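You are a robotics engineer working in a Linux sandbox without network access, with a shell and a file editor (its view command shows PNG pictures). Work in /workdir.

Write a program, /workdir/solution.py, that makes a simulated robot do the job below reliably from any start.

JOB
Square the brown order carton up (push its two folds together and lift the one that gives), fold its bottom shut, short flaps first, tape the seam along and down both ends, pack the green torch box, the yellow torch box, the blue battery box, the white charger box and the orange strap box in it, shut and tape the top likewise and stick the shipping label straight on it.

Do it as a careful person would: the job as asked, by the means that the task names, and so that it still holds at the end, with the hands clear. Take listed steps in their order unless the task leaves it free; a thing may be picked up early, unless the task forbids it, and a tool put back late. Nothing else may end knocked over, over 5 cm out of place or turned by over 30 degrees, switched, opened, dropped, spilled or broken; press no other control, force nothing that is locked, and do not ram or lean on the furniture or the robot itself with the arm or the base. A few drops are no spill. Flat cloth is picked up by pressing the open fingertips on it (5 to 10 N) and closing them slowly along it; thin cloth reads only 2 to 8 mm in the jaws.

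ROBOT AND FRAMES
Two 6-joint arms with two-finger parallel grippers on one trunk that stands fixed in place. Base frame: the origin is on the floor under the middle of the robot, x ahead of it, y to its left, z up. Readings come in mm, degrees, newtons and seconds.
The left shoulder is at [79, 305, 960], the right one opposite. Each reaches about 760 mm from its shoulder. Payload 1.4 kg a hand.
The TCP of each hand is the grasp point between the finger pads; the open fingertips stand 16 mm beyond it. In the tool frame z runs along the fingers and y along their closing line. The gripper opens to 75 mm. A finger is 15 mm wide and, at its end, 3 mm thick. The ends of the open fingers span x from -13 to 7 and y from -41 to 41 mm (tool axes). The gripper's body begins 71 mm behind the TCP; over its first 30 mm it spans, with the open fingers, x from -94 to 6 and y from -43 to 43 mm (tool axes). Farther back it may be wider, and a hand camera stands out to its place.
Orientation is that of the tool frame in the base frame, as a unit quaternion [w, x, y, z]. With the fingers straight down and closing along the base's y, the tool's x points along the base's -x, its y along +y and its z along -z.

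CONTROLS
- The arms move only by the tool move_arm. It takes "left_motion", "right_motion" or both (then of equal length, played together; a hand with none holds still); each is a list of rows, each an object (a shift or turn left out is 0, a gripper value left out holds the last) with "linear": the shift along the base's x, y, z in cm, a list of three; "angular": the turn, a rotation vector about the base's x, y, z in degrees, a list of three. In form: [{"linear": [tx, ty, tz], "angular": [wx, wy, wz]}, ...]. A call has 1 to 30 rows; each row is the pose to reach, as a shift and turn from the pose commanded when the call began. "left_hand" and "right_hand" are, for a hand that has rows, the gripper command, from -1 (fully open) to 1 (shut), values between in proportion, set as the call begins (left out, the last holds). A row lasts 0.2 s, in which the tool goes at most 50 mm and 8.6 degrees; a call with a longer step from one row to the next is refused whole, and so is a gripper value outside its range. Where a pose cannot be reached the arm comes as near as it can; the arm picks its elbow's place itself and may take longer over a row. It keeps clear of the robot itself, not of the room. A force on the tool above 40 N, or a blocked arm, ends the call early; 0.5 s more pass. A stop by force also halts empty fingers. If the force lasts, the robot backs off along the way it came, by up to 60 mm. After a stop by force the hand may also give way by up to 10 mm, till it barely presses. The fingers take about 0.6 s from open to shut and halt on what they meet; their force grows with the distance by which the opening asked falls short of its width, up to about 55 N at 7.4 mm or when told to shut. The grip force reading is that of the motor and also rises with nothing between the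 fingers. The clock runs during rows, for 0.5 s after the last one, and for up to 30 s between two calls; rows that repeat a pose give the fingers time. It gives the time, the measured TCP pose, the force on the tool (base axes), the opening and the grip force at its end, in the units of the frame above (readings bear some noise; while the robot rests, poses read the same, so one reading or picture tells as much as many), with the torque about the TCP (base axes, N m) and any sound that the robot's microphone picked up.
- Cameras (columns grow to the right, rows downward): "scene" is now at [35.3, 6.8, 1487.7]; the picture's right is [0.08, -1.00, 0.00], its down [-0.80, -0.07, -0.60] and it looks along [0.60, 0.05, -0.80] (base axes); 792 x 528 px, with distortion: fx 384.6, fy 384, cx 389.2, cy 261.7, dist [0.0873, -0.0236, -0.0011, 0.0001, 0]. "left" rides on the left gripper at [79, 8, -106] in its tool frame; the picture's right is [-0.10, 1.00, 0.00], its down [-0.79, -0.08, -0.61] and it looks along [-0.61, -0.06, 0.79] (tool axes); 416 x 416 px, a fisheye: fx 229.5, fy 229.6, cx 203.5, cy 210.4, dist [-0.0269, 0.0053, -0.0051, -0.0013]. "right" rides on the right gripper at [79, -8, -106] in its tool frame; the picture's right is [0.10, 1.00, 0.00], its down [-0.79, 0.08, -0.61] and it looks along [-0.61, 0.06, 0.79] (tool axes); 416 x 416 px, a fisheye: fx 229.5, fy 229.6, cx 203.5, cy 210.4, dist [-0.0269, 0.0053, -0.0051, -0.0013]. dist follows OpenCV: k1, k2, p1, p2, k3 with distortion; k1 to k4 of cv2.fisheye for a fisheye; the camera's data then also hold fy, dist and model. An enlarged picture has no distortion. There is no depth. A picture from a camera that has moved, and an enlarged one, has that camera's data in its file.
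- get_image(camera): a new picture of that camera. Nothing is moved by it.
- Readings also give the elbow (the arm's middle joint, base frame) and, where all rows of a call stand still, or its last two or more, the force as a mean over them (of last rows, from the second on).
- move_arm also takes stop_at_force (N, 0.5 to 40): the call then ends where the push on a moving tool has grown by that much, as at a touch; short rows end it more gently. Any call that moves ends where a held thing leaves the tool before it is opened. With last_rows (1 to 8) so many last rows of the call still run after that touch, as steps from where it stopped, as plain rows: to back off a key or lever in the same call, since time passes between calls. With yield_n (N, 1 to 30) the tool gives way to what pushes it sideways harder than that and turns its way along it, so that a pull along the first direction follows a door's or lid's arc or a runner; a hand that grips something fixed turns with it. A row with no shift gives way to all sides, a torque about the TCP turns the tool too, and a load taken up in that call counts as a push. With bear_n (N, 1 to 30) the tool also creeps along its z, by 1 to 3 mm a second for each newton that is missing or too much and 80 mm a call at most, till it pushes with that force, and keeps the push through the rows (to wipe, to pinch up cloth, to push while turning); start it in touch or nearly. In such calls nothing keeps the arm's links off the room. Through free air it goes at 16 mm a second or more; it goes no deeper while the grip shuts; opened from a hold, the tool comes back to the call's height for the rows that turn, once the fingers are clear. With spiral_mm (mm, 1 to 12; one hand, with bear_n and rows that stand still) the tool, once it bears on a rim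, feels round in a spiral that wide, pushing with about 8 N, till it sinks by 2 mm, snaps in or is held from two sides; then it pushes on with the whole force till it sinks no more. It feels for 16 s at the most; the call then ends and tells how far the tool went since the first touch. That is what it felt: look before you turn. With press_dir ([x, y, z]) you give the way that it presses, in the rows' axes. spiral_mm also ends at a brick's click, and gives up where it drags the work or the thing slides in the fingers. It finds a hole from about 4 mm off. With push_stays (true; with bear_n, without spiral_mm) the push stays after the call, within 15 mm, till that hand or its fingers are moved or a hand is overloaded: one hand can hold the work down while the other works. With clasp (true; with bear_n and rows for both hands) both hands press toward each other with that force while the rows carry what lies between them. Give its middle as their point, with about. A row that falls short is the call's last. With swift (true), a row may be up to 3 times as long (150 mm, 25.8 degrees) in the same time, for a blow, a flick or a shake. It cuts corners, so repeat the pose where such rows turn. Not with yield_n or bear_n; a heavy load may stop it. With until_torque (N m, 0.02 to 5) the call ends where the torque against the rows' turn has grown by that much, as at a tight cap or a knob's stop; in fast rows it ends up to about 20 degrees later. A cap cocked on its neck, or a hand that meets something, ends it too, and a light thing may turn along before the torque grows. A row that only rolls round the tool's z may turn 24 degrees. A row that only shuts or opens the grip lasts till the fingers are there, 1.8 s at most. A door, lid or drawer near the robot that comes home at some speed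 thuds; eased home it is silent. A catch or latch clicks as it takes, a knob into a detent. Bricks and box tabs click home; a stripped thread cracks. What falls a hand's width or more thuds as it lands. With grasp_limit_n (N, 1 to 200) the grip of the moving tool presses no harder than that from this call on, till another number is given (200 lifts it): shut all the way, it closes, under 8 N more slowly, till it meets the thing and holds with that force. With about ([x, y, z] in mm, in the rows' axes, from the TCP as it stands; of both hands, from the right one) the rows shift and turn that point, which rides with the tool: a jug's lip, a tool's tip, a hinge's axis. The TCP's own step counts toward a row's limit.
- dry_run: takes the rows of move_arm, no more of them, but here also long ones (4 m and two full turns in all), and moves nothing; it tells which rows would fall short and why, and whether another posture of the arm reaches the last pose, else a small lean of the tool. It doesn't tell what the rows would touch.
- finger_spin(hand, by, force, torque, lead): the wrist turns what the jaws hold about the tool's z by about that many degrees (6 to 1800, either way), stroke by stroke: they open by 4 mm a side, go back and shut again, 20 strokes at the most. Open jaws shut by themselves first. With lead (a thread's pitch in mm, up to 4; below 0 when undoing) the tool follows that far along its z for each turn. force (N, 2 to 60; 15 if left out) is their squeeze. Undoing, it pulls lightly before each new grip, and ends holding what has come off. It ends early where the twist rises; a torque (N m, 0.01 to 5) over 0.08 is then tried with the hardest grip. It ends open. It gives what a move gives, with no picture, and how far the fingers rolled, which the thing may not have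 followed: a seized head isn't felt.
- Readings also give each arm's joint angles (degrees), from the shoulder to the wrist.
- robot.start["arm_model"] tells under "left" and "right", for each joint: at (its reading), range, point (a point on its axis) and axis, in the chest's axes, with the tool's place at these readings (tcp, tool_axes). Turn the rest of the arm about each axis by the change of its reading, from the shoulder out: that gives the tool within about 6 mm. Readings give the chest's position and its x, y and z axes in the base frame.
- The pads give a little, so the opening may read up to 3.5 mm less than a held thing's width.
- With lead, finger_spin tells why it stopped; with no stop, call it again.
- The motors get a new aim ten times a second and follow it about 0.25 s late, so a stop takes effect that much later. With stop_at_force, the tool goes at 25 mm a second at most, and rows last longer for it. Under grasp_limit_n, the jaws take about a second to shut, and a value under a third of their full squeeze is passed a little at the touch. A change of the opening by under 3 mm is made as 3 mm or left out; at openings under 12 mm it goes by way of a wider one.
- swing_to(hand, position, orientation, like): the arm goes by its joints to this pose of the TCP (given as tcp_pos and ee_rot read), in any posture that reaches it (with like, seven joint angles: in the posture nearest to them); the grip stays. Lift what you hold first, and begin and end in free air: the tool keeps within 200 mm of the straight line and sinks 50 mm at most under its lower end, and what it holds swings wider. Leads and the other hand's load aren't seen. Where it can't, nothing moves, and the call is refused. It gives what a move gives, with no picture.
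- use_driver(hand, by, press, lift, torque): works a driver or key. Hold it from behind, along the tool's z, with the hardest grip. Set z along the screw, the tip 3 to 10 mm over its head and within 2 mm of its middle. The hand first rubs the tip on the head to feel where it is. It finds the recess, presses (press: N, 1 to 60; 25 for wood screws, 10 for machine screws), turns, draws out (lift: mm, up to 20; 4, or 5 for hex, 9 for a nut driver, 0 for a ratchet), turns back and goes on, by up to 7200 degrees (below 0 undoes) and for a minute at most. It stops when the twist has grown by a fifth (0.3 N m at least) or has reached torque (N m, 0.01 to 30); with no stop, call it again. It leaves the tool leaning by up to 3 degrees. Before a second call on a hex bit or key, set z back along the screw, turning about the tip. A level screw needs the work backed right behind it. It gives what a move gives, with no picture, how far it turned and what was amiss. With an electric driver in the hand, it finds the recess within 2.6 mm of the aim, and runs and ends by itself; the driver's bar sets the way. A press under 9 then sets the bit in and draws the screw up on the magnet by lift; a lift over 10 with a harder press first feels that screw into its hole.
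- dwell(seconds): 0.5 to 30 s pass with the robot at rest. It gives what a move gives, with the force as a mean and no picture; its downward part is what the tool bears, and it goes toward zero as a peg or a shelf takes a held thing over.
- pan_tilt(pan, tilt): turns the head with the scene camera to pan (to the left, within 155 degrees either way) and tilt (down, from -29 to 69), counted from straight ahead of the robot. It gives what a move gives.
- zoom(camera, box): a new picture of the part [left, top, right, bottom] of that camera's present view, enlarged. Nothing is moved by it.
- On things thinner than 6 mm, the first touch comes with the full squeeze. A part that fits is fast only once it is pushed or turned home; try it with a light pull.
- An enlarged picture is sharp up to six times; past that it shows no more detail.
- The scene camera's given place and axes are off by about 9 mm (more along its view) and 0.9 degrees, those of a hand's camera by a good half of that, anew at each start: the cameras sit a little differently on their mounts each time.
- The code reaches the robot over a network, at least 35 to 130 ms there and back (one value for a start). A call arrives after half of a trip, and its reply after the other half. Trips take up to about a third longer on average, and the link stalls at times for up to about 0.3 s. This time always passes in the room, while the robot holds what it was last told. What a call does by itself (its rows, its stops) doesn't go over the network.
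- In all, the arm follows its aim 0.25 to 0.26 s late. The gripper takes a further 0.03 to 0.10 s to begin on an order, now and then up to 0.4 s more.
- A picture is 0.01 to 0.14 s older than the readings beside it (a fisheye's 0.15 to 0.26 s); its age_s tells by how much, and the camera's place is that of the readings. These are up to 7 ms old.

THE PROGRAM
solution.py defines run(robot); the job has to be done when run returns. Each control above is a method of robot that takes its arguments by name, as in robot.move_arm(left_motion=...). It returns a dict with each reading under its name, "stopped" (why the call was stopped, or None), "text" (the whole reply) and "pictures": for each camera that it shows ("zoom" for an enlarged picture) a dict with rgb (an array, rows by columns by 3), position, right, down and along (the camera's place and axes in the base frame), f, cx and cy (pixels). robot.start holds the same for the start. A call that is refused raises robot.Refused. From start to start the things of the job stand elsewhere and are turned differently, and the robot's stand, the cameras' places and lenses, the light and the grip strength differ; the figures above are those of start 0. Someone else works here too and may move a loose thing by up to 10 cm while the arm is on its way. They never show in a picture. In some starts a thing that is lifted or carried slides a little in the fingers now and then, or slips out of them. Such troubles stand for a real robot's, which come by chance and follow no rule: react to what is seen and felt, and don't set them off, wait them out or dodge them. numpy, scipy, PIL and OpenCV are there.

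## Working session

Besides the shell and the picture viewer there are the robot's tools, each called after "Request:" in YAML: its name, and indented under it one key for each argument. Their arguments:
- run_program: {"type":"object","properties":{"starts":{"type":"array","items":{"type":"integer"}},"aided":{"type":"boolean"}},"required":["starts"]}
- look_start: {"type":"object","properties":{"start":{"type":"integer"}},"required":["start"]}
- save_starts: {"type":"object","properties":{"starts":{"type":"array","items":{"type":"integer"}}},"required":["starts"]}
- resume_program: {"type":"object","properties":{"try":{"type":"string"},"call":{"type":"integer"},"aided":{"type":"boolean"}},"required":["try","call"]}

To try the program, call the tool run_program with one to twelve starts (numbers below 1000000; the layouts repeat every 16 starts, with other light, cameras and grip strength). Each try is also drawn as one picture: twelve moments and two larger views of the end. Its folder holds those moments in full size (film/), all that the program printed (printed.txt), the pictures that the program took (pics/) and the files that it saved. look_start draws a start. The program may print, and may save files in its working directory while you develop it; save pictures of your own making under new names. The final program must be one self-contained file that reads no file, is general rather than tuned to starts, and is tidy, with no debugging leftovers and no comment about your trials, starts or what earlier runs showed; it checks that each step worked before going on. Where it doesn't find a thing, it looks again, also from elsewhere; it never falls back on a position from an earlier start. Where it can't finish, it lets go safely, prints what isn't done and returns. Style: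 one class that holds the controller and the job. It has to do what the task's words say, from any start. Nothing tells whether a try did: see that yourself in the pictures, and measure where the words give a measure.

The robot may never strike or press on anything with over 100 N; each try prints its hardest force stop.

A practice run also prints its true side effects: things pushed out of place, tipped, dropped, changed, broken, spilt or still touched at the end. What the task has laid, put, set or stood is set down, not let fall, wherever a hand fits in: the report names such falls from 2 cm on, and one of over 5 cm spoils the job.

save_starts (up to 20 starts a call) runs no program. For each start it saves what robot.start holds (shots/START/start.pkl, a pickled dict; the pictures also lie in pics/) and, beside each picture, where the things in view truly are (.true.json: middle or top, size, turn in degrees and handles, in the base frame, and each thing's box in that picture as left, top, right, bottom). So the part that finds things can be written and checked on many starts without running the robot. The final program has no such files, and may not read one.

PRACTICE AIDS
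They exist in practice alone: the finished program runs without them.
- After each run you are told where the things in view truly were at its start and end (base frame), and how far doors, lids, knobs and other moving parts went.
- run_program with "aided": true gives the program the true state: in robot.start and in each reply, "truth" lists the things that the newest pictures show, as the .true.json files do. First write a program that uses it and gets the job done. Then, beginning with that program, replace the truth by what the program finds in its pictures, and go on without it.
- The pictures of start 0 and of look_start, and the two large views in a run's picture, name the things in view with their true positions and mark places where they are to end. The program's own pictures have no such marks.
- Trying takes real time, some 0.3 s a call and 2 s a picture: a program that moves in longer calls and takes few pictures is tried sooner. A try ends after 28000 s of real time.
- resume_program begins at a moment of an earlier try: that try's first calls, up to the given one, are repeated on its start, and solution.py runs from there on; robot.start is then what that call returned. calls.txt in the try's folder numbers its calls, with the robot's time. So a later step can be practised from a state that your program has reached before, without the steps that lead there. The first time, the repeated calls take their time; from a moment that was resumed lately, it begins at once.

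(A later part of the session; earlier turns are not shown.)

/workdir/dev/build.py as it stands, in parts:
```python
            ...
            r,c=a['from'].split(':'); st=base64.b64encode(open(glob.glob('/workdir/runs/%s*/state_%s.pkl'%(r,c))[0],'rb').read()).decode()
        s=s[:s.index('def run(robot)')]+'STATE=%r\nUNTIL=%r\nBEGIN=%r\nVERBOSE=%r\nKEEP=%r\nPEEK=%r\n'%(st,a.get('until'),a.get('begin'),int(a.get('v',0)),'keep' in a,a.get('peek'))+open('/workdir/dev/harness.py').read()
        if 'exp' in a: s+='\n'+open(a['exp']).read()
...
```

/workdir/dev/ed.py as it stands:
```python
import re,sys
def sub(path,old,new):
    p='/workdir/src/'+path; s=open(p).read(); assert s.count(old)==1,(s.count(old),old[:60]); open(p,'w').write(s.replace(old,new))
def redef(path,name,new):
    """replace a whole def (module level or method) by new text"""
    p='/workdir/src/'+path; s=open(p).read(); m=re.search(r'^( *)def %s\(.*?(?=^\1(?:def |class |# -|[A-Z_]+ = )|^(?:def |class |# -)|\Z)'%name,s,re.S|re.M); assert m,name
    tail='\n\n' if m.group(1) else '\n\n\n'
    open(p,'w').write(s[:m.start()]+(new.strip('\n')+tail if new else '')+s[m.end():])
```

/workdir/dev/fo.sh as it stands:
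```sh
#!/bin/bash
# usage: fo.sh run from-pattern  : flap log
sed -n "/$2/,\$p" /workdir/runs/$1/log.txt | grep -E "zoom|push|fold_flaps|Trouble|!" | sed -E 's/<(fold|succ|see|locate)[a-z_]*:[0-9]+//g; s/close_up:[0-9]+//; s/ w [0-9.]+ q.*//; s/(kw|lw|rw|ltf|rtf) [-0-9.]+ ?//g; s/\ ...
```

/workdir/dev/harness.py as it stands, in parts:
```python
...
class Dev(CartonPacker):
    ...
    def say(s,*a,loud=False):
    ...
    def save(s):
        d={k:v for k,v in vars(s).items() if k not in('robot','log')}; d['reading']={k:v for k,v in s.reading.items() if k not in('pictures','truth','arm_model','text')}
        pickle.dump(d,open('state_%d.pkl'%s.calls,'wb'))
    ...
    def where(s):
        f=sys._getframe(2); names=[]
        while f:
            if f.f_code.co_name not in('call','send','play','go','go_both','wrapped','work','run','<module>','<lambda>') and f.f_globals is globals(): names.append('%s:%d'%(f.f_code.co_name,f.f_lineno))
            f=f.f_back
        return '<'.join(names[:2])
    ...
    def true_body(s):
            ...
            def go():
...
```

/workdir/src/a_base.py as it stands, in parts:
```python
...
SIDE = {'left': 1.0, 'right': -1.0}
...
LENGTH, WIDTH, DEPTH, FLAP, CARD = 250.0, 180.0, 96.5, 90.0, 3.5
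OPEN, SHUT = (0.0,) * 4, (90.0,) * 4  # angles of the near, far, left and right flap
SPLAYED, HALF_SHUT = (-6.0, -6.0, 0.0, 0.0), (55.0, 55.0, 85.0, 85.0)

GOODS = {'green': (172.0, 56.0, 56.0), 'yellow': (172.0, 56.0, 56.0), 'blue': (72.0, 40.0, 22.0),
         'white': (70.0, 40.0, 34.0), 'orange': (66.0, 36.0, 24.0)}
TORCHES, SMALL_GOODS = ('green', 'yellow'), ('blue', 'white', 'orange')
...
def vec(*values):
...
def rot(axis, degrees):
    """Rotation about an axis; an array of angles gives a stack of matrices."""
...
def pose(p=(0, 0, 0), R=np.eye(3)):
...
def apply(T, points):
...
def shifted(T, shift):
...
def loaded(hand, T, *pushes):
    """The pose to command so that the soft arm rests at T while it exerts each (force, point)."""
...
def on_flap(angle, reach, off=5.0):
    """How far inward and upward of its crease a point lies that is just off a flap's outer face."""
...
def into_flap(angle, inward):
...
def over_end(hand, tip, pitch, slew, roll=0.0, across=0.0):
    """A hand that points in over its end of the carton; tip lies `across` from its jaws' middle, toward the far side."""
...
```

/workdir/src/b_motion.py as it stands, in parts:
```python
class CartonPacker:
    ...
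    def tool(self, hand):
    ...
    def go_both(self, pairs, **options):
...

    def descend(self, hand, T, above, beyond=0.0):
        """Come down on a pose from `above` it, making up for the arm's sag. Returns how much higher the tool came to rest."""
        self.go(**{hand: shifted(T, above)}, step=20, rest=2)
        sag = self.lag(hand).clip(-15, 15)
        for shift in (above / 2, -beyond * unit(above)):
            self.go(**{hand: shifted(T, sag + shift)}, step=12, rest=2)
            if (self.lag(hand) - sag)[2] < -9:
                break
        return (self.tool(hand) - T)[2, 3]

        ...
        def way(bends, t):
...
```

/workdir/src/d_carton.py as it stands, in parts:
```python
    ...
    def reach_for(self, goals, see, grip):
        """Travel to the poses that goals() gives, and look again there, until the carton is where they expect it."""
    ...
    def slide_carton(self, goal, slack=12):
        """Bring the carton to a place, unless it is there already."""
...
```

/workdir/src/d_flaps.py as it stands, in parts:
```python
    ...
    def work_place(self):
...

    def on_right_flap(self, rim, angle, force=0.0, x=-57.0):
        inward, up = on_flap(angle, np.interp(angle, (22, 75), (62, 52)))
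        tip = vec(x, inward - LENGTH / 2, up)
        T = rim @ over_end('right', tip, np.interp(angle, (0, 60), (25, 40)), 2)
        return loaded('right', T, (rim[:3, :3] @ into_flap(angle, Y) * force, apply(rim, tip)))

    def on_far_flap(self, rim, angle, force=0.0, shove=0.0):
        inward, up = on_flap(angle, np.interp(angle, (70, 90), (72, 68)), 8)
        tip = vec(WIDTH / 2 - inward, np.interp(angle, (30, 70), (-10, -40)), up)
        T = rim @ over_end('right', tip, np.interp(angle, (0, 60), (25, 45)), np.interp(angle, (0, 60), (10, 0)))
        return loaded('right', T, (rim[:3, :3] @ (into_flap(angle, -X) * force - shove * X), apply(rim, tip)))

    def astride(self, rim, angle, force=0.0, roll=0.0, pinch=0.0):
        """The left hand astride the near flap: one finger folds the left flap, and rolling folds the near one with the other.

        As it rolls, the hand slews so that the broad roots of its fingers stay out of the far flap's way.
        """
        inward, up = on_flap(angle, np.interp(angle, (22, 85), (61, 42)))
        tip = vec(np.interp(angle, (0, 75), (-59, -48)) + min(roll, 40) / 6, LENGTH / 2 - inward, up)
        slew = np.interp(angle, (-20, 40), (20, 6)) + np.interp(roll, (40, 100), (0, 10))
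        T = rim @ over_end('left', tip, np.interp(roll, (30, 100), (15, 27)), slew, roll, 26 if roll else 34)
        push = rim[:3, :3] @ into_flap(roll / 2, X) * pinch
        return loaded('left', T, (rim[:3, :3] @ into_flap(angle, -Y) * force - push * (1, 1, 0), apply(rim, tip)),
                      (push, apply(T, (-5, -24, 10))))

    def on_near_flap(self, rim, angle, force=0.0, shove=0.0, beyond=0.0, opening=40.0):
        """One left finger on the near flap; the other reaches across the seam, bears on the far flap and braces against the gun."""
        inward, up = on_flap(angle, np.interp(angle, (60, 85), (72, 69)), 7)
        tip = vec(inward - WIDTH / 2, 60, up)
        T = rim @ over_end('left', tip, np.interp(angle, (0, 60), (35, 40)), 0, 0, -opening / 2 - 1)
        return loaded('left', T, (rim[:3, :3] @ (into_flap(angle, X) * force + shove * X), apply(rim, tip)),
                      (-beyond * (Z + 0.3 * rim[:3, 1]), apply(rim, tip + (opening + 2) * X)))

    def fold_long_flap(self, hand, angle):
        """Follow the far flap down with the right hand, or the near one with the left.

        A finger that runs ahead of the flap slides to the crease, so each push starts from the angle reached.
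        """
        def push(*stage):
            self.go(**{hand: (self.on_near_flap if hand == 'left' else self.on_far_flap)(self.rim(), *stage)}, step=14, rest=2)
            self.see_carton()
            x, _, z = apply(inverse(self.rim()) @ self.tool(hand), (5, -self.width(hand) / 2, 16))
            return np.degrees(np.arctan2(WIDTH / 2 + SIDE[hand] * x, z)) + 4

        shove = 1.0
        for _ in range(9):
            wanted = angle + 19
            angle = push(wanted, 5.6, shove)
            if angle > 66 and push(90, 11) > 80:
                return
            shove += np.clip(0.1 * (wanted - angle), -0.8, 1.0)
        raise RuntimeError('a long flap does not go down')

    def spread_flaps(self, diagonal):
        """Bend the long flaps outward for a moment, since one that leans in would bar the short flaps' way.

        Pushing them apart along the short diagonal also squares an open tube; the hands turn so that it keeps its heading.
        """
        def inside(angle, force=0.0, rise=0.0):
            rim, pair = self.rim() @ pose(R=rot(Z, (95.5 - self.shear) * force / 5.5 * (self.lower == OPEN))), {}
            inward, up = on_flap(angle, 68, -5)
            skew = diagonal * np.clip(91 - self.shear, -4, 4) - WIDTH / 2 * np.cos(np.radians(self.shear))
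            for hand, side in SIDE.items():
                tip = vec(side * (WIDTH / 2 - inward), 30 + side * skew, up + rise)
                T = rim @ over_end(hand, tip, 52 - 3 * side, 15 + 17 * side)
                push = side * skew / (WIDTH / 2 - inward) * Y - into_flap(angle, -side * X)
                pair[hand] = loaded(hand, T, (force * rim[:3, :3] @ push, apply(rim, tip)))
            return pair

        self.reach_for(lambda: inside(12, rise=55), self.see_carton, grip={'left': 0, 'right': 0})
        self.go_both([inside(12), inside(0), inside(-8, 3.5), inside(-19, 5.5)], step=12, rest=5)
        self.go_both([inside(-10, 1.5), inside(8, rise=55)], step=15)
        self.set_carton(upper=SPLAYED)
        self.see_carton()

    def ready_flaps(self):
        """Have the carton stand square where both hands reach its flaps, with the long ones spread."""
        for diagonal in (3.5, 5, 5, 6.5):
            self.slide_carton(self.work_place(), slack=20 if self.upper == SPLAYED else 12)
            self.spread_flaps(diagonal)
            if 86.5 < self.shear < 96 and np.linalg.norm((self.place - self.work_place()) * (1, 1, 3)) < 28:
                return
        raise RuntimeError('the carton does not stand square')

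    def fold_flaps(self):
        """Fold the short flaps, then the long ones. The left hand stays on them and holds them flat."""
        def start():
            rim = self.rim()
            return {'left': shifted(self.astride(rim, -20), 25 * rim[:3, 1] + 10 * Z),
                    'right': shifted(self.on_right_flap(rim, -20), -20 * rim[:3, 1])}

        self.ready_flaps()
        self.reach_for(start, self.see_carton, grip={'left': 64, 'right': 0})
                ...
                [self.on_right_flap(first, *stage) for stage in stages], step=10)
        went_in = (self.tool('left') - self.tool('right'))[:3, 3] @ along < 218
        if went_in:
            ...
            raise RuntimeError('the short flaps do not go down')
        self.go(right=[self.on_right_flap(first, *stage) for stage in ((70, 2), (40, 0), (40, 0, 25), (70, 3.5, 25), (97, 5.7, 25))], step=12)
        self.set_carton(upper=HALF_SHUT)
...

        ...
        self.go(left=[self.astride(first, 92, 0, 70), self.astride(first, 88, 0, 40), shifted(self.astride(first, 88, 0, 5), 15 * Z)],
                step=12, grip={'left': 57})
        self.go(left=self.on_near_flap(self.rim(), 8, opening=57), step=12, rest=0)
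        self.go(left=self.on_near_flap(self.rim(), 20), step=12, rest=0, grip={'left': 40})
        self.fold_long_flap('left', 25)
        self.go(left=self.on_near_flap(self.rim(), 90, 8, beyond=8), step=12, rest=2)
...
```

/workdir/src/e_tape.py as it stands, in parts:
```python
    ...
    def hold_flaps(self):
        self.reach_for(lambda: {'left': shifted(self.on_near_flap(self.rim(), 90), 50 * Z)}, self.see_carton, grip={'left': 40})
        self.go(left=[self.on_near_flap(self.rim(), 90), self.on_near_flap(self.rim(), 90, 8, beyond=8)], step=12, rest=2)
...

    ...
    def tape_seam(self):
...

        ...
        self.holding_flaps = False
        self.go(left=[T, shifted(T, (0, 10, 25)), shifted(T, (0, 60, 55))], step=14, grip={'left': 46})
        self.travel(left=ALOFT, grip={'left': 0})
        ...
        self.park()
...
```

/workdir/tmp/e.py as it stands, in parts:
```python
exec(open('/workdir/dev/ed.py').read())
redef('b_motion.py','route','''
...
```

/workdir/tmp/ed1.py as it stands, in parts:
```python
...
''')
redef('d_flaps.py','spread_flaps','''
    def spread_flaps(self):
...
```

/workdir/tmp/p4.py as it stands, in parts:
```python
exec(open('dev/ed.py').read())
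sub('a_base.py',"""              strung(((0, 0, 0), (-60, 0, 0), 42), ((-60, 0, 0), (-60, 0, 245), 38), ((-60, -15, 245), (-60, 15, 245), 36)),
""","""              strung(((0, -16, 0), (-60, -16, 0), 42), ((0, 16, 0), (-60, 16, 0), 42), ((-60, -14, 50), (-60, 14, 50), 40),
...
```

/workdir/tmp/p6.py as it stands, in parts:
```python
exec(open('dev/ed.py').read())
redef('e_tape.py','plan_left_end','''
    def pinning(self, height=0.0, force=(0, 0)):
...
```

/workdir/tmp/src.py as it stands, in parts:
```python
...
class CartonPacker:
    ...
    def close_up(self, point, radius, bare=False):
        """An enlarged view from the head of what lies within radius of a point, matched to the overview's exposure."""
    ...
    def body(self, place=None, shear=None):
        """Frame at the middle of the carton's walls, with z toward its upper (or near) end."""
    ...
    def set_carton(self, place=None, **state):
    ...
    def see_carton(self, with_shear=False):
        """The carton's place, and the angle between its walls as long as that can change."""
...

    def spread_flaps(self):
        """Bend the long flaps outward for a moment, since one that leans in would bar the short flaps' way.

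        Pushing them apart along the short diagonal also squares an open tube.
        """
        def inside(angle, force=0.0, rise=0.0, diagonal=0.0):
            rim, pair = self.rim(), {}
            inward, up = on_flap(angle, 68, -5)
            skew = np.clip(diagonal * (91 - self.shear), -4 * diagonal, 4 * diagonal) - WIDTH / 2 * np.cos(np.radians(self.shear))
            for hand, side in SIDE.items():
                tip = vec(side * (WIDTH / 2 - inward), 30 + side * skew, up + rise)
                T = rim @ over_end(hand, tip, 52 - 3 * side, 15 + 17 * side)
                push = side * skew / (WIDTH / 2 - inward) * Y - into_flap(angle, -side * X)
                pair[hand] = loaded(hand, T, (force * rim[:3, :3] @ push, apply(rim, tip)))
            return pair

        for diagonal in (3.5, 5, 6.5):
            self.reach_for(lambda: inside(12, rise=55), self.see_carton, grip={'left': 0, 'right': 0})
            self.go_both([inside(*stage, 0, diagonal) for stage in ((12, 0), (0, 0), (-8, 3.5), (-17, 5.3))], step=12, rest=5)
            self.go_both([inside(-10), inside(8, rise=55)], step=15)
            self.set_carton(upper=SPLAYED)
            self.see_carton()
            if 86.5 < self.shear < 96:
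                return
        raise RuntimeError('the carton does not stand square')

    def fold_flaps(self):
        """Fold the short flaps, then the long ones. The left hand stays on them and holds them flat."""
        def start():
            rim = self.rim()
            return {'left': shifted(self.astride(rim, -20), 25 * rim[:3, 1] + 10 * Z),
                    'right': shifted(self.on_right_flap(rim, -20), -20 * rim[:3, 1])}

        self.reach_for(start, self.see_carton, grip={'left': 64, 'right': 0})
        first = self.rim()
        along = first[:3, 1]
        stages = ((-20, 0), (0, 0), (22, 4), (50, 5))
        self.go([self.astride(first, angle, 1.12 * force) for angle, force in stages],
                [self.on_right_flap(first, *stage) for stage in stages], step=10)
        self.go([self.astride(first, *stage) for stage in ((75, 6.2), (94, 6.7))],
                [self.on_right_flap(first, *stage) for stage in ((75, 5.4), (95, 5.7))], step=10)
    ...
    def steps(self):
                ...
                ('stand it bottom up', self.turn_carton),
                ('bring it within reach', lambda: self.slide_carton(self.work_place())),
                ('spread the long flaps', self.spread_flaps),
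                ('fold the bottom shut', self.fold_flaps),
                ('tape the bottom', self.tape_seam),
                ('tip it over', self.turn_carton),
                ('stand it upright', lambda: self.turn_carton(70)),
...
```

Request:
resume_program:
  try: "127_start24"
  call: 155
  aided: true

```text
start 24: the program ran to its end; ended at 436 s after 24 calls; force stops 0; side effects: od carton left bottom is still touched; od carton right bottom is still touched; picture: runs/129_start24/film.png
truly, at the start (base frame, mm): green torch box middle [645.0, 503.0, 776.0], turned -95.0 degrees; brown order carton inside top [377.0, 236.0, 833.0], turned -95.0 degrees; yellow torch box middle [555.0, 511.0, 776.0], turned -95.0 degrees; blue battery box middle [480.0, 570.0, 759.0], turned -95.0 degrees; white charger box middle [471.0, 467.0, 765.0], turned -95.0 degrees; orange strap box middle [405.0, 525.0, 760.0], turned -95.0 degrees; shipping label middle [470.0, -363.0, 823.0], turned -90.0 degrees; brown order carton back bottom flap middle [310.0, 61.0, 752.0], turned to 0.0 degrees (shut 90.0, open 0.0); brown order carton left bottom flap middle [333.0, 275.0, 749.0], turned to 0.0 degrees (shut 90.0, open 0.0); brown order carton back wall middle [404.0, 53.0, 752.0], turned to 178.0 degrees (shut 90.0, open 0.0); brown order carton left wall middle [422.0, 267.0, 749.0], turned to 2.0 degrees (shut 90.0, open 0.0); brown order carton front bottom flap middle [326.0, 240.0, 742.0], turned to 0.0 degrees (shut 90.0, open 0.0); brown order carton left top flap middle [512.0, 259.0, 749.0], turned to 0.0 degrees (shut 90.0, open 0.0); brown order carton back top flap middle [497.0, 45.0, 752.0], turned to 0.0 degrees (shut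 90.0, open 0.0); red tape gun middle [403.0, -208.0, 777.0], turned 0.0 degrees; order board middle [525.0, 514.0, 744.0], turned -95.0 degrees
truly, at the end (base frame, mm): brown order carton middle [344.0, 3.0, 879.0], turned -86.0 degrees; green torch box middle [645.0, 503.0, 776.0], turned -95.0 degrees; brown order carton inside top [436.0, 9.0, 921.0], turned -86.0 degrees; yellow torch box middle [555.0, 511.0, 776.0], turned -95.0 degrees; shipping label middle [470.0, -363.0, 823.0], turned -90.0 degrees; brown order carton right bottom flap middle [445.0, -78.0, 934.0], turned to 76.2 degrees (shut 90.0, open 0.0); brown order carton left bottom flap middle [427.0, 89.0, 942.0], turned to 65.5 degrees (shut 90.0, open 0.0); brown order carton right wall middle [446.0, -122.0, 879.0], turned to 86.7 degrees (shut 90.0, open 0.0); brown order carton front bottom flap middle [342.0, 2.0, 972.0], turned to -2.4 degrees (shut 90.0, open 0.0); brown order carton left wall middle [427.0, 131.0, 879.0], turned to 86.7 degrees (shut 90.0, open 0.0); brown order carton back bottom flap middle [532.0, 7.0, 973.0], turned to -5.8 degrees (shut 90.0, open 0.0); brown order carton left top flap middle [427.0, 131.0, 789.0], turned to 0.0 degrees (shut 90.0, open 0.0); brown order carton right top flap middle [446.0, -122.0, 789.0], turned to -0.0 degrees (shut 90.0, open 0.0); brown order carton back wall middle [528.0, 6.0, 879.0], turned to 93.3 degrees (shut 90.0, open 0.0); brown order carton front top flap middle [340.0, 2.0, 785.0], turned to -5.1 degrees (shut 90.0, open 0.0); brown order carton back top flap middle [526.0, 6.0, 785.0], turned to 2.0 degrees (shut 90.0, open 0.0)
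truly, parts that move: brown order carton back bottom flap turns from 90 (shut) to 0 (open) degrees: 0 at the start, -10.6 to 0 on the way, -5.8 at the end; brown order carton left bottom flap turns from 90 (shut) to 0 (open) degrees: 0 at the start, 0 to 65.5 on the way, 65.5 at the end; brown order carton back wall turns from 90 (shut) to 0 (open) degrees: 178 at the start, 86.5 to 178 on the way, 93.3 at the end; brown order carton left wall turns from 90 (shut) to 0 (open) degrees: 2 at the start, 2 to 93.5 on the way, 86.7 at the end; brown order carton front bottom flap turns from 90 (shut) to 0 (open) degrees: 0 at the start, -8.3 to 0 on the way, -2.4 at the end; brown order carton left top flap turns from 90 (shut) to 0 (open) degrees: 0 at the start, 0 to 0 on the way, 0 at the end; brown order carton back top flap turns from 90 (shut) to 0 (open) degrees: 0 at the start, 0 to 2 on the way, 2 at the end; brown order carton right bottom flap turns from 90 (shut) to 0 (open) degrees: -0 at the start, -0 to 76.2 on the way, 76.2 at the end
#159 start L 0.0 R -0.0 near -1.5 far -2.9 (array([408.5,   3.5]), -3.4, 93.5) [ 0.4 -0.3  1. ] [-2.6  1.5 -0.4]
#161 50 L 41.4 R 41.6 near -1.5 far -2.8 (array([410.5,   3.5]), -3.4, 93.2) dz 5 0 [-2.6  1.   3.8] [-0.5 -3.5  3.4]
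#163 hop L 41.6 R 38.2 near -3.4 far -2.8 (array([432.,   4.]), 6.3, 83.2) dz 4 1 [-0.9  1.6  5.4] [-1.6 -3.7  2.8]
#165 75 L 53.6 R 52.7 near -6.1 far -5.9 (array([439.,   5.]), 6.3, 83.2) dz 12 12 [-2.2  0.4  8.1] [-0.6 -2.8  7.9]
#167 95 L 60.2 R 61.6 near -8.3 far -8.8 (array([443. ,   5.5]), 6.3, 83.3) dz 9 21 [0.9 4.9 9.8] [-2.  -1.3 11.4]
#169 103 9N L 60.3 R 63.7 near -8.2 far -9.8 (array([443.5,   5.5]), 6.1, 83.3) dz 7 26 [-1.8  2.9 12. ] [-1.5 -1.9 13.9]
#171 103 12N L 60.5 R 65.4 near -8.2 far -10.6 (array([443.5,   5.5]), 6.1, 83.4) dz 6 24 [ 0.4  3.9 13.9] [-2.1 -0.4 16.5]
#173 tw 4 L 60.9 R 65.6 near -8.2 far -10.6 (array([450.5,   6. ]), 6.1, 83.5) dz 9 24 [ 0.4  6.4 11.6] [-2.6 -1.5 12.1]
#175 tw -4 L 61.7 R 75.4 near -2.0 far -5.9 (array([433.5,   4.5]), 4.3, 86.6) dz 4 16 [-1.6  3.5  7.1] [ 1.3 -1.2  9.6]
#177 tw 0 L 64.8 R 75.8 near -2.4 far -5.8 (array([435.5,   4.5]), 4.3, 86.6) dz 5 16 [0.6 4.7 8.8] [-3.9 -0.9 10.2]
#177 END step 4 t=433 cpu=3
```

```bash
cd /workdir; python3 - <<'EOF'
exec(open('/workdir/dev/ed.py').read())
redef('d_flaps.py','on_right_flap','''    def on_right_flap(self, rim, angle, force=0.0, x=-44.0):
        inward, up = on_flap(angle, np.interp(angle, (22, 75), (62, 52)))
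        tip = vec(x, inward - LENGTH / 2, up)
        T = rim @ over_end('right', tip, np.interp(angle, (0, 60), (25, 33)), -6)
        return loaded('right', T, (rim[:3, :3] @ into_flap(angle, Y) * force, apply(rim, tip)))
''')
sub('d_flaps.py',"np.interp(angle, (0, 75), (-59, -48))","np.interp(angle, (0, 75), (-53, -48))")
sub('d_flaps.py',"26 if roll else 34","26 if roll else 37")
redef('d_flaps.py','ready_flaps','')
redef('d_flaps.py','spread_flaps','''    def spread_flaps(self):
        """Bend the long flaps outward for a moment, since one that leans in would bar the short flaps' way."""
        def inside(angle, force=0.0, rise=0.0):
            rim, pair = self.rim() @ pose(R=rot(Z, 0.7 * force)), {}
            inward, up = on_flap(angle, 68, -5)
            for hand, side in SIDE.items():
                tip = vec(side * (WIDTH / 2 - inward), 30 - side * WIDTH / 2 * np.cos(np.radians(self.shear)), up + rise)
                T = rim @ over_end(hand, tip, 52 - 3 * side, 15 + 17 * side)
                pair[hand] = loaded(hand, T, (-force * rim[:3, :3] @ into_flap(angle, -side * X), apply(rim, tip)))
            return pair

        self.reach_for(lambda: inside(12, rise=55), self.see_carton, grip={'left': 0, 'right': 0})
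        self.go_both([inside(12), inside(0), inside(-8, 3.5), inside(-19, 5.5)], step=12, rest=5)
        self.go_both([inside(-10, 1.5), inside(8, rise=55)], step=15)
        self.set_carton(upper=SPLAYED)
        self.see_carton()

    def fold_short_flaps(self):
        """Press both short flaps down and keep them there. Returns the rim's frame that the hands go by.

        They only fit into a tube that stands square, so the hands twist it square halfway, and to and fro at the end.
        """
        def pressing(angle, force, twist=0.0):
            pair = {'left': self.astride(rim, min(angle, 94), 1.15 * force), 'right': self.on_right_flap(rim, angle, force)}
            return {hand: loaded(hand, T, (-SIDE[hand] * twist * rim[:3, 0], apply(T, (0, 0, 16)))) for hand, T in pair.items()}

        def start():
            rim = self.rim()
            return {'left': shifted(self.astride(rim, -20), 25 * rim[:3, 1] + 10 * Z),
                    'right': shifted(self.on_right_flap(rim, -20), -20 * rim[:3, 1])}

        self.reach_for(start, self.see_carton, grip={'left': 70, 'right': 0})
        rim, twist = self.rim(), 0.0
        self.go_both([pressing(-20, 0), pressing(0, 0), pressing(22, 4), pressing(45, 4.6)], step=10)
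        self.set_carton(upper=SPLAYED[:2] + (40.0, 40.0))
        for _ in range(10 if self.lower == OPEN else 0):
            self.see_carton(with_shear=True)
            askew = self.shear - 90
            if abs(askew) < 0.9:
                break
            twist = np.clip(max(twist / askew, 0.5 / abs(askew)) * askew + np.clip(0.3 * askew, -0.9, 0.9), -5, 5)
            self.go_both([pressing(45, 4.6, twist)], step=6, rest=2)
        rim = self.rim()
        self.go_both([pressing(45, 4.6), pressing(75, 5.4), pressing(100, 5.7)], step=10)
        for twist in (3.5, -3.5, 0) if self.lower == OPEN else ():
            self.go_both([pressing(100, 5.7, twist)], step=10, rest=2)
        if (self.tool('right') - self.on_right_flap(rim, 100))[2, 3] > 10 or (self.tool('left') - self.tool('right'))[:3, 3] @ rim[:3, 1] > 205:
            self.go_both([pressing(75, 3), pressing(40, 0), start()], step=15)
            raise RuntimeError('the short flaps do not go down')
        return rim
''')
s=open('/workdir/src/d_flaps.py').read()
i=s.index('        def start():',s.index('def fold_flaps')); j=s.index("        self.go(right=[self.on_right_flap(first, *stage) for stage in ((70, 2)")
s=s[:i]+'''        self.slide_carton(self.work_place())
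        self.spread_flaps()
        first = self.fold_short_flaps()
        along = first[:3, 1]
'''+s[j:]
s=s.replace("(97, 5.7, 25))","(100, 5.7, 25))")
open('/workdir/src/d_flaps.py','w').write(s)
sub('a_base.py',"(-6.0, -6.0, 0.0, 0.0)","(-2.0, -2.0, 0.0, 0.0)")
EOF
cat > dev/e83.py <<'EOF'
def flaps(self,tag):
    self.close_up(self.body()[:3,3]+Z*60,330); t=self.truth; b=self.true_body(); e='bottom' if self.lower==OPEN else 'top'
    g=lambda n: t['carton %s %s flap'%(n,e)]['now'] if t.get('carton %s %s flap'%(n,e),{}).get('call')==self.calls else None
    self.say(tag,'L',g('left'),'R',g('right'),'near',g('front'),'far',g('back'),b and (b[0][:2],round(float(b[1]),1),b[2]),'seen %.1f'%self.shear,np.array(self.reading['left_ft_force']),np.array(self.reading['right_ft_force']),loud=True)
_play=Dev.play
def play(s,*a,**k):
    w=s.where(); _play(s,*a,**k)
    if w.startswith(('fold_short','fold_flaps')): flaps(s,w[:22])
Dev.play=play
def main(self):
    if self.upper==OPEN: self.spread_flaps()
    self.upper=SPLAYED; self.slide_carton=lambda g:None; self.spread_flaps=lambda:None
    self.fold_flaps(); flaps(self,'end'); del self.slide_carton, self.spread_flaps
EOF
python3 - <<'EOF'
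s=open('/workdir/dev/harness.py').read()
s=s.replace("if f.f_code.co_name not in('call','send','play','go',","if f.f_code.co_name not in('call','send','play','go','flaps',")
s=s.replace("d={k:v for k,v in vars(s).items() if k not in('robot','log')}","d={k:v for k,v in vars(s).items() if k not in('robot','log') and not callable(v)}")
open('/workdir/dev/harness.py','w').write(s)
EOF
python3 dev/build.py exp=dev/e83.py from=127_start24:155; python3 tmp/t5.py 2 8 2>&1 | tail -40 | cut -c1-150
```

```text
2 [412.   47.7   4.3] [62. 20.  2.] 0.4s fold_flaps:1372: ik=0 | tape_seam:1604: arms=3; tape_left_end:1559: arms=-5; tape_left_end:1566: arms=1; tape
2 [445.   47.7   4.3] [53. 20.  0.] 0.4s  | tape_left_end:1559: arms=-2; tape_left_end:1566: arms=-9; tape_left_end:1567: arms=-7; tape_left_end:1568:
8 [412.   0.   1.] [59.  8. -4.] 0.5s travel:1101: ik=0; fold_short_flaps:1340: ik=2; fold_flaps:1372: ik=0 | tape_left_end:1559: arms=3; tape_left_en
8 [445.   0.   1.] [53. 20. -2.] 0.4s  | tape_seam:1604: arms=9; tape_left_end:1559: arms=-1; tape_left_end:1566: arms=-9; tape_left_end:1567: arms=-7
```

Request:
resume_program:
  try: "127_start24"
  call: 155
  aided: true

```text
start 24: the program ran to its end; ended at 489 s after 73 calls; force stops 0; side effects: none; picture: runs/130_start24/film.png
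truly, at the start (base frame, mm): green torch box middle [645.0, 503.0, 776.0], turned -95.0 degrees; brown order carton inside top [377.0, 236.0, 833.0], turned -95.0 degrees; yellow torch box middle [555.0, 511.0, 776.0], turned -95.0 degrees; blue battery box middle [480.0, 570.0, 759.0], turned -95.0 degrees; white charger box middle [471.0, 467.0, 765.0], turned -95.0 degrees; orange strap box middle [405.0, 525.0, 760.0], turned -95.0 degrees; shipping label middle [470.0, -363.0, 823.0], turned -90.0 degrees; brown order carton back bottom flap middle [310.0, 61.0, 752.0], turned to 0.0 degrees (shut 90.0, open 0.0); brown order carton left bottom flap middle [333.0, 275.0, 749.0], turned to 0.0 degrees (shut 90.0, open 0.0); brown order carton back wall middle [404.0, 53.0, 752.0], turned to 178.0 degrees (shut 90.0, open 0.0); brown order carton left wall middle [422.0, 267.0, 749.0], turned to 2.0 degrees (shut 90.0, open 0.0); brown order carton front bottom flap middle [326.0, 240.0, 742.0], turned to 0.0 degrees (shut 90.0, open 0.0); brown order carton left top flap middle [512.0, 259.0, 749.0], turned to 0.0 degrees (shut 90.0, open 0.0); brown order carton back top flap middle [497.0, 45.0, 752.0], turned to 0.0 degrees (shut 90.0, open 0.0); red tape gun middle [403.0, -208.0, 777.0], turned 0.0 degrees; order board middle [525.0, 514.0, 744.0], turned -95.0 degrees
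truly, at the end (base frame, mm): brown order carton middle [392.0, 24.0, 879.0], turned -104.0 degrees; brown order carton inside top [481.0, 2.0, 921.0], turned -104.0 degrees; yellow torch box middle [555.0, 511.0, 776.0], turned -95.0 degrees; blue battery box middle [480.0, 570.0, 759.0], turned -95.0 degrees; orange strap box middle [405.0, 525.0, 760.0], turned -95.0 degrees; shipping label middle [470.0, -363.0, 823.0], turned -90.0 degrees; brown order carton left bottom flap middle [502.0, 81.0, 927.0], turned to 85.3 degrees (shut 90.0, open 0.0); brown order carton left wall middle [513.0, 125.0, 879.0], turned to 90.1 degrees (shut 90.0, open 0.0); brown order carton right bottom flap middle [462.0, -77.0, 927.0], turned to 85.8 degrees (shut 90.0, open 0.0); brown order carton back bottom flap middle [553.0, -16.0, 969.0], turned to 23.6 degrees (shut 90.0, open 0.0); brown order carton front bottom flap middle [415.0, 19.0, 966.0], turned to 31.1 degrees (shut 90.0, open 0.0); brown order carton back wall middle [571.0, -20.0, 879.0], turned to 89.9 degrees (shut 90.0, open 0.0); brown order carton right wall middle [451.0, -121.0, 879.0], turned to 90.1 degrees (shut 90.0, open 0.0); brown order carton left top flap middle [513.0, 125.0, 789.0], turned to 0.4 degrees (shut 90.0, open 0.0); brown order carton back top flap middle [569.0, -20.0, 785.0], turned to 2.2 degrees (shut 90.0, open 0.0); brown order carton front top flap middle [393.0, 24.0, 785.0], turned to 1.2 degrees (shut 90.0, open 0.0)
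truly, parts that move: brown order carton back bottom flap turns from 90 (shut) to 0 (open) degrees: 0 at the start, -2.9 to 66.9 on the way, 23.6 at the end; brown order carton left bottom flap turns from 90 (shut) to 0 (open) degrees: 0 at the start, 0 to 102.1 on the way, 85.3 at the end; brown order carton back wall turns from 90 (shut) to 0 (open) degrees: 178 at the start, 86.5 to 178 on the way, 89.9 at the end; brown order carton left wall turns from 90 (shut) to 0 (open) degrees: 2 at the start, 2 to 93.5 on the way, 90.1 at the end; brown order carton front bottom flap turns from 90 (shut) to 0 (open) degrees: 0 at the start, -1.5 to 54 on the way, 31.1 at the end; brown order carton left top flap turns from 90 (shut) to 0 (open) degrees: 0 at the start, 0 to 0.4 on the way, 0.4 at the end; brown order carton back top flap turns from 90 (shut) to 0 (open) degrees: 0 at the start, 0 to 13.6 on the way, 2.2 at the end; brown order carton right bottom flap turns from 90 (shut) to 0 (open) degrees: -0 at the start, -0 to 116.4 on the way, 85.8 at the end
< L 35.3 R 33.4 near -1.5 far -2.8 (array([409.5,   3.5]), -3.4, 93.5) seen 94.0 [-1.2  1.7  4.4] [-0.1 -4.1  3.5]
#163 fold_short_flaps:1348< L 35.8 R 33.7 near -1.5 far -2.8 (array([409.5,   3.5]), -3.4, 93.5) seen 91.9 [1.1 2.2 3.5] [-0.2 -3.8  3.1]
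#166 fold_short_flaps:1348< L 36.0 R 34.3 near -1.5 far -2.8 (array([409.5,   3.5]), -3.4, 93.5) seen 92.0 [2.4 2.5 4.4] [-3.  -3.3  2.4]
#169 fold_short_flaps:1348< L 37.3 R 34.6 near -1.5 far -2.8 (array([410.5,   3.5]), -2.5, 92.5) seen 92.0 [1.7 1.8 3.2] [-2.1 -3.9  2.9]
#172 fold_short_flaps:1348< L 38.3 R 34.9 near -1.5 far -2.8 (array([412.5,   3. ]), -1.6, 91.6) seen 91.3 [2.2 0.5 2.9] [ 0.4 -2.8  2.9]
#175 fold_short_flaps:1350< L 89.2 R 97.2 near -1.4 far -2.8 (array([413.,   3.]), -1.8, 91.6) seen 90.4 [ 0.  -1.2  6. ] [-0.1 -0.5  5.2]
#177 fold_short_flaps:1352< L 100.8 R 97.9 near -1.4 far -2.8 (array([410.5,   3.5]), -1.6, 91.6) seen 90.4 [-0.1 -0.9  4.4] [-0.3  0.2  4.3]
#179 fold_short_flaps:1352< L 93.4 R 104.1 near -1.4 far None (array([412.5,   3. ]), -1.6, 91.6) seen 90.4 [-0.2 -0.3  4.1] [0.1 1.  4.8]
#181 fold_short_flaps:1352< L 96.3 R 104.7 near -1.4 far None (array([412.5,   3. ]), -1.6, 91.6) seen 90.4 [1.4 0.7 4.2] [-1.1  0.5  3. ]
#183 fold_flaps:1364<main:2 L 96.5 R 102.2 near -1.4 far -2.8 (array([412.5,   3. ]), -1.6, 91.6) seen 90.4 [ 0.5 -0.7  4.4] [-4.   0.8  4.1]
#185 fold_flaps:1366<main:2 L 102.0 R 102.8 near 51.2 far -2.8 (array([438.5,   0. ]), 0.2, 91.6) seen 90.4 [-1.4 -1.5  8.7] [-0.9  0.3  3.6]
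#188 fold_flaps:1372<main:2 L 102.1 R 88.9 near 51.4 far 1.5 (array([440.5,  -2.4]), 1.0, 0) seen 90.4 [-1.  -3.4  6.8] [-1.6 -0.5  0.5]
#200 fold_flaps:1374<main:2 L 88.9 R 94.2 near 49.9 far 21.0 (array([420.5,  -4.5]), 4.7, 87.9) seen 90.4 [ 1.1  1.4 -1.8] [-1.  -0.3 11.3]
#202 fold_flaps:1376<main:2 L 88.0 R 103.3 near 50.5 far 16.5 (array([435. , -19.5]), -1.8, 89.3) seen 90.4 [-3.3  4.9 -4.3] [-0.4 -4.8 11.3]
#204 fold_flaps:1377<main:2 L 83.9 R 110.7 near 27.3 far 17.4 (array([433. ,   8.5]), -2.7, 90.5) seen 90.4 [-0.9  0.5  0.8] [-0.6  0.4  6. ]
#222 fold_flaps:1379<main:2 L 85.6 R 116.4 near 31.9 far 22.7 (array([476. ,   7.5]), -18.4, 90.4) seen 90.4 [ 1.7 -0.3  1. ] [0.9 1.2 3.3]
#224 fold_flaps:1381<main:2 L 85.3 R 85.8 near 31.1 far 23.6 (array([482.,   2.]), -14.1, 90.1) seen 90.4 [ 1.4 -1.   0.7] [-0.5 -0.4 -0.3]
#226 end L 85.3 R 85.8 near 31.1 far 23.6 (array([482.,   2.]), -14.1, 90.1) seen 90.0 [ 1.4 -1.   0.7] [-0.5 -0.4 -0.3]
#226 END step 4 t=486 cpu=6
```

```bash
cd /workdir; bash dev/fo.sh 130_start24 '^#184 ' | head -32; grep -E "^#(186|19[0-9]) see_carton" runs/130_start24/log.txt | cut -c1-110; python3 dev/picn.py 4 400 130_start24:188,190,192,194,196,198
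```

```text
#184 fold_flaps:1366<main:2094 l p 380.2 86.5 946.3 lag -6.7 20.6 -43.8 F -1.4 -1.5 8.7
#185 zoom 347 -3 883 -90 92 kbf -2.8 fbf 51.2 lbf 102 rbf 102.8 
#185 fold_flaps:1366<main:2 L 102 R 102.8 near 51.2 far -2.8 array438.5 0. 0.2 91.6 seen 90.4 -1.4 -1.5 8.7 -0.9 0.3 3.6
#186 zoom 347 -3 883 -90 92 kbf -2.8 fbf 51.2 ftf -1 lbf 102 rbf 102.8 
#187 fold_flaps:1372<main:2094 r p 560.2 -23.9 1015.2 lag -2.9 -1. -12.7 F -1.6 -0.5 0.5
#188 zoom 349 -4 888 -89 93 kbf 1.5 fbf 51.4 ftf -1 lbf 102.1 rbf 88.9
#188 fold_flaps:1372<main:2 L 102.1 R 88.9 near 51.4 far 1.5 array440.5 -2.4 1 0 seen 90.4 -1. -3.4 6.8 -1.6 -0.5 0.5
#189 push:1293 r p 504.6 -27.7 1000.5 lag -35.7 8.4 -7.4 F 6.7 -1.5 1.1
#190 zoom 344 -2 884 -90 92 kbf 28.4 ktf 9.9 fbf 51.5 ftf -1 lbf 101.6 rbf 89 
#191 push:1293 r p 486.9 -28.6 993.6 lag -41.3 -6.3 -18.2 F 6.6 1.4 3. 
#192 zoom 343 -2 884 -90 92 kbf 43.8 ktf 9.8 fbf 51.6 ftf -1 lbf 101.6 rbf 89 
#193 push:1293 r p 454.3 -43. 980.3 lag -20.8 -7.3 -19.5 F 2. 0. 4.5
#194 zoom 344 -2 884 -90 92 kbf 66.9 fbf 51.5 ftf -1 lbf 101.6 rbf 89 
#195 push:1293 r p 448.3 -55.6 941.3 lag -6.8 -6.7 -11. F 2.6 0.7 2.9
#196 zoom 346 -3 885 -90 92 kbf 26.5 ktf 9.7 fbf 51.5 lbf 101.4 rbf 91.2 
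#197 push:1293 r p 449.5 -56.8 937.5 lag -11.6 -19.5 -36.9 F 2.9 2.1 10.1
#198 zoom 347 -3 882 -90 92 kbf 26.2 ktf 11.5 fbf 52 lbf 101.9 rbf 91.8 
#199 fold_flaps:1374<main:2094 l p 344.3 102.6 946.1 lag -0.4 -5.2 13.6 F 1.1 1.4 -1.8
#200 zoom 329 -9 883 -85 90 kbf 21 fbf 49.9 lbf 88.9 rbf 94.2 
#200 fold_flaps:1374<main:2 L 88.9 R 94.2 near 49.9 far 21 array420.5 -4.5 4.7 87.9 seen 90.4 1.1 1.4 -1.8 -1. -0.3 11.3
#201 fold_flaps:1376<main:2094 l p 376.1 90.2 989.4 lag 4.4 -25.1 24.1 F -3.3 4.9 -4.3
#202 zoom 343 -16 899 -92 90 kbf 16.5 fbf 50.5 lbf 88 rbf 103.3 
#202 fold_flaps:1376<main:2 L 88 R 103.3 near 50.5 far 16.5 array435. -19.5 -1.8 89.3 seen 90.4 -3.3 4.9 -4.3 -0.4 -4.8 11.3
#203 fold_flaps:1377<main:2094 l p 384.3 69.6 1010.9 lag 2.6 -3.8 -0.6 F -0.9 0.5 0.8
#204 zoom 341 12 879 -93 90 kbf 17.4 fbf 27.3 lbf 83.9 rbf 110.7 
#204 fold_flaps:1377<main:2 L 83.9 R 110.7 near 27.3 far 17.4 array433. 8.5 -2.7 90.5 seen 90.4 -0.9 0.5 0.8 -0.6 0.4 6. 
#205 push:1293 l p 427.3 68.8 999.4 lag 16.5 7.2 -11.7 F -3. 0.1 2.7
#206 zoom 360 15 879 -95 91 kbf 15.6 ktf 13.6 fbf 35.4 ftf 0.5 lbf 84.7 rbf 109.8 
#207 push:1293 l p 453.5 69.5 993.8 lag 22.7 17.8 -23.7 F -4.5 -0.8 5. 
#208 zoom 376 23 879 -101 90 kbf 17.6 ktf 8.1 fbf 41.4 ftf -1 lbf 85.5 rbf 110.4 
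#209 push:1293 l p 467.5 67.4 989. lag 37.5 14.3 -27.6 F -6.8 0.4 4.6
#210 zoom 383 26 879 -104 90 kbf 20.8 ktf 7.7 fbf 46.5 ftf -1.2 lbf 86.2 rbf 112.7 
#186 see_carton [437.4  -3.9   0.6] 90.4 ('err', array([-1.1, -3.9, -1.8]), 0.4, 91.6)
#190 see_carton [435.8  -3.2  -0. ] 90.4 ('err', array([ 0.3, -3.7, -2.2]), 0.2, 92.0)
#192 see_carton [434.3  -3.6  -0.7] 90.4 ('err', array([-1.2, -4.1, -2.2]), -0.5, 92.0)
#194 see_carton [434.   -3.3  -0. ] 90.4 ('err', array([-1.5, -3.8, -1.8]), 0.2, 92.0)
#196 see_carton [436.3  -4.4  -0.1] 90.4 ('err', array([-1.2, -4.4, -2.8]), -0.3, 91.9)
#198 see_carton [438.  -4.  -0.] 90.4 ('err', array([-1. , -4. , -0.8]), -0.0, 91.9)
```

View /workdir/tmp/s.png

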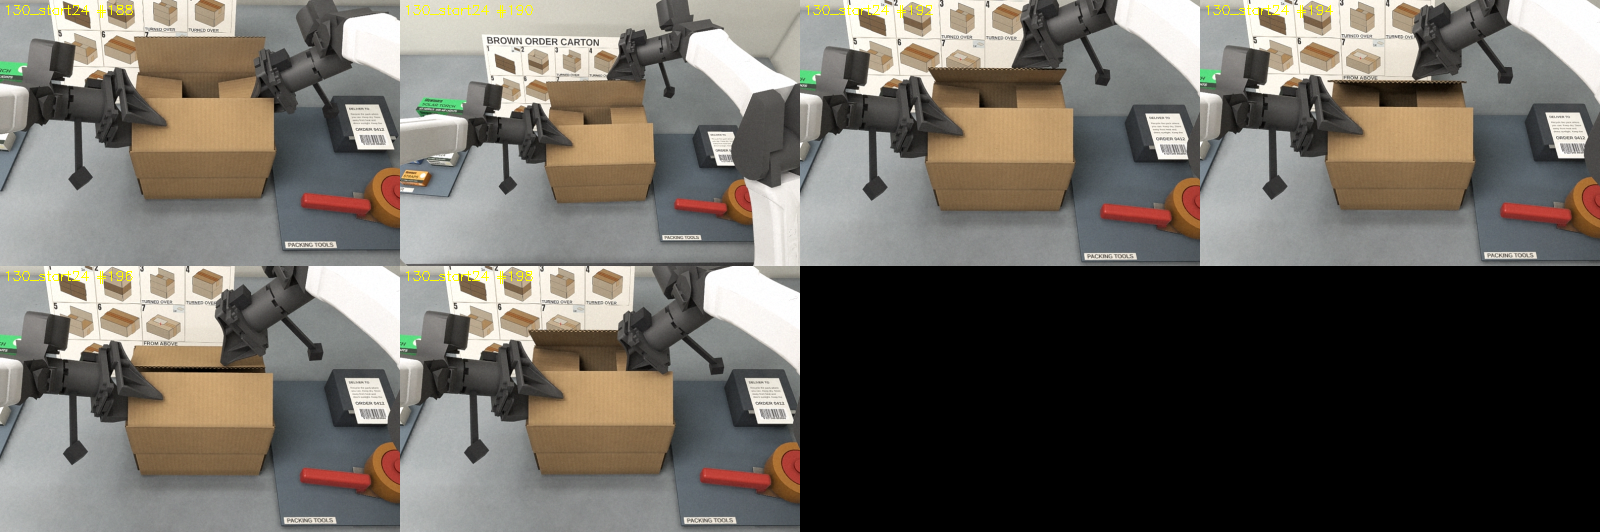

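```bash
cd /workdir; python3 - <<'EOF'
exec(open('/workdir/dev/ed.py').read())
sub('d_flaps.py',"np.interp(angle, (70, 90), (72, 68)), 8)","np.interp(angle, (40, 80), (68, 58)), 8)")
sub('d_flaps.py',"beyond=0.0, opening=40.0):","beyond=0.0):")
sub('d_flaps.py',"np.interp(angle, (60, 85), (72, 69)), 7)","np.interp(angle, (40, 80), (68, 61)), 7)")
sub('d_flaps.py',"0, 0, -opening / 2 - 1)","0, 0, -ASTRIDE_SEAM / 2 - 1)")
sub('d_flaps.py',"tip + (opening + 2) * X","tip + (ASTRIDE_SEAM + 2) * X")
sub('d_flaps.py',"angle = push(wanted, 5.6, shove)","angle = push(wanted, 5.6 + shove * np.interp(wanted, (45, 75), (0, 1)), shove * np.interp(wanted, (45, 75), (1, 0)))")
sub('d_flaps.py',"""                step=12, grip={'left': 57})
        self.go(left=self.on_near_flap(self.rim(), 8, opening=57), step=12, rest=0)
        self.go(left=self.on_near_flap(self.rim(), 20), step=12, rest=0, grip={'left': 40})
""","""                step=12, grip={'left': ASTRIDE_SEAM})
        self.go(left=[self.on_near_flap(self.rim(), angle) for angle in (8, 20)], step=12, rest=0)
""")
sub('e_tape.py',"self.see_carton, grip={'left': 40})","self.see_carton, grip={'left': ASTRIDE_SEAM})")
sub('e_tape.py',"step=14, grip={'left': 46})","step=14, grip={'left': ASTRIDE_SEAM + 6})")
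sub('a_base.py',"\nGOODS = {","ASTRIDE_SEAM = 56.0  # the jaws' opening with a finger on each long flap\n\nGOODS = {")
EOF
sed -n '/STEP 2/,/^#70 /p' runs/127_start31/log.txt | grep -vE "zoom" | sed -E "s/<(go|main|succeeds|square_up):[0-9]+//g; s/  +/ /g; s/ w 0.0//" | cut -c1-150 | head -34; python3 dev/last.py 127_start31 1 >/dev/null 2>&1; python3 dev/picn.py 3 520 127_start31:47,71,93
```

```text
#49 STEP 2 square the carton up t=58
#50 see_tube [325.6 87.4 -6.9] 2.0 None
#51 travel:807<reach_for:1101 l p [356.2 319.1 826.3] lag [-2.7 -0.7 0.7] F [-0.2 -0.5 0.4] q [ -8 9 132 20 80 -12]
#52 travel:807<reach_for:1101 r p [ 297.6 -145.1 835. ] lag [ 0.3 -0.8 -2. ] F [ 0. -0.1 -0.2] q [ 28 12 126 34 91 36]
#53 see_carton [325.3 87.1 -6.9] 2.0 None
#54 feel_down:729<pop:1125 l p [355. 318.9 766. ] lag [-1.5 -0.9 -0. ] F [0.2 0.5 0. ] q [ -8 20 137 5 80 -12]
#54 feel_down:729<pop:1125 r p [ 298.2 -145.2 773.3] lag [-0.9 -0.9 -1.3] F [-0.5 0.6 0.6] q [ 28 22 131 20 91 35]
#55 feel_down:734<pop:1125 l p [355.4 318.4 763.6] lag [-1.9 -0.3 -0.6] F [-0.9 -0.7 0.4] q [ -8 20 137 4 80 -12]
#55 feel_down:734<pop:1125 r p [ 297.8 -145. 769.8] lag [-0.5 -1.1 -0.8] F [ 1. -0.1 0.7] q [ 28 22 131 19 91 35]
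#56 feel_down:734<pop:1125 l p [354.6 318.3 760.6] lag [-1.1 -0.3 -0.6] F [-0.7 0.5 0.6] q [ -8 21 137 3 80 -12]
#56 feel_down:734<pop:1125 r p [ 297.8 -145.3 767.4] lag [-0.5 -0.8 -1.4] F [0.4 0.2 0.8] q [ 28 23 131 18 91 35]
#57 feel_down:734<pop:1125 l p [354.5 318.9 760.2] lag [-1. -0.9 -3.2] F [0.2 0.2 4. ] q [ -8 21 138 3 80 -12]
#57 feel_down:734<pop:1125 r p [ 297.5 -145.5 764.6] lag [-0.2 -0.6 -1.6] F [0.2 0.3 0.5] q [ 28 23 131 18 91 35]
#58 feel_down:734<pop:1125 r p [ 297.9 -145.3 761.6] lag [-0.6 -0.8 -1.6] F [0. 0.8 0.8] q [ 28 24 131 17 91 35]
#59 feel_down:734<pop:1125 r p [ 297.6 -145.2 758. ] lag [-0.3 -0.9 -1. ] F [0.6 0.2 0.8] q [ 28 24 131 16 91 35]
#60 feel_down:734<pop:1125 r p [ 297.5 -145.5 756.3] lag [-0.2 -0.6 -2.3] F [-0.8 0.5 3.9] q [ 28 25 132 16 91 35]
#61 feel_down:734<pop:1125 r p [ 297.4 -145.4 756.1] lag [-0.1 -0.7 -5.1] F [-0.7 -0.6 5.4] q [ 28 25 131 16 91 35]
#62 squeeze:1118<pop:1126 l p [349.9 302.3 760.5] lag [-21.9 -31.4 -2.1] F [0.5 8.6 4.5] q [ -7 21 138 3 77 -10]
#62 squeeze:1118<pop:1126 r p [ 304.9 -126.9 758.7] lag [17.4 38.3 13.5] F [-0.6 -7.4 1.1] q [ 29 25 131 12 88 37]
#63 squeeze:1118<pop:1127 l p [350. 302.4 760.5] lag [-20.9 -31.2 -1.6] F [0.4 8.4 1.5] q [ -6 21 138 4 77 -10]
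#63 squeeze:1118<pop:1127 r p [ 302.8 -118.4 810.5] lag [19.6 52.7 1.6] F [-1.7 -8.2 -0.6] q [ 41 30 107 50 108 48]
#64 squeeze:1118<pop:1129 l p [348.9 300.4 760.1] lag [-35.4 -58.5 4.9] F [ 1.5 13.5 1.5] q [ -6 21 138 4 77 -10]
#64 squeeze:1118<pop:1129 r p [ 303.9 -116.6 809.8] lag [35.4 97. 9.5] F [ -2.3 -15.5 0.1] q [ 41 31 107 50 108 48]
#65 squeeze:1118<pop:1130 l p [340.9 282.5 761.7] lag [-9.7 -8.8 -2.7] F [1.1 2.1 1.1] q [ -5 21 138 6 72 -9]
#65 squeeze:1118<pop:1130 r p [322.1 -41.9 863.3] lag [ 0.1 3.2 -1.5] F [-0.1 0. 0.9] q [ 45 27 97 51 102 52]
#66 see_tube [326. 62.3 -3.4] 2.0 None
#67 squeeze:1118<pop:1135 l p [351.1 313.9 762.3] lag [2.5 3. 1.9] F [-0.1 0.1 -1.1] q [ -8 21 137 5 77 -12]
#67 squeeze:1118<pop:1135 r p [ 308.7 -128.7 764.1] lag [-11.6 -16.6 -6.3] F [0.4 1.8 1.2] q [ 28 24 132 12 87 36]
#68 pop:1136 l p [352.2 318.2 825.9] lag [1.4 0.1 1.1] F [ 1.9 0.3 -2.4] q [ -8 9 133 21 79 -12]
#68 pop:1136 r p [ 295.8 -146.9 831.4] lag [1.6 0.8 1.7] F [-0.2 -0.6 -0.3] q [ 28 12 126 34 91 35]
#68 Trouble ('the carton did not open') pop:1137
#69 back_off:821<let_go:1919 l p [351.5 318.4 825.7] lag [ 0.7 -0.2 0.2] F [0.4 1.3 0.1] q [ -8 9 133 21 79 -12]
#70 back_off:821<let_go:1919 r p [ 295.8 -146.9 831.4] lag [0. 0.1 0. ] F [ 0.2 -0.3 0.1] q [ 28 12 126 34 91 35]
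#73 STEP 2 square the carton up t=108
```

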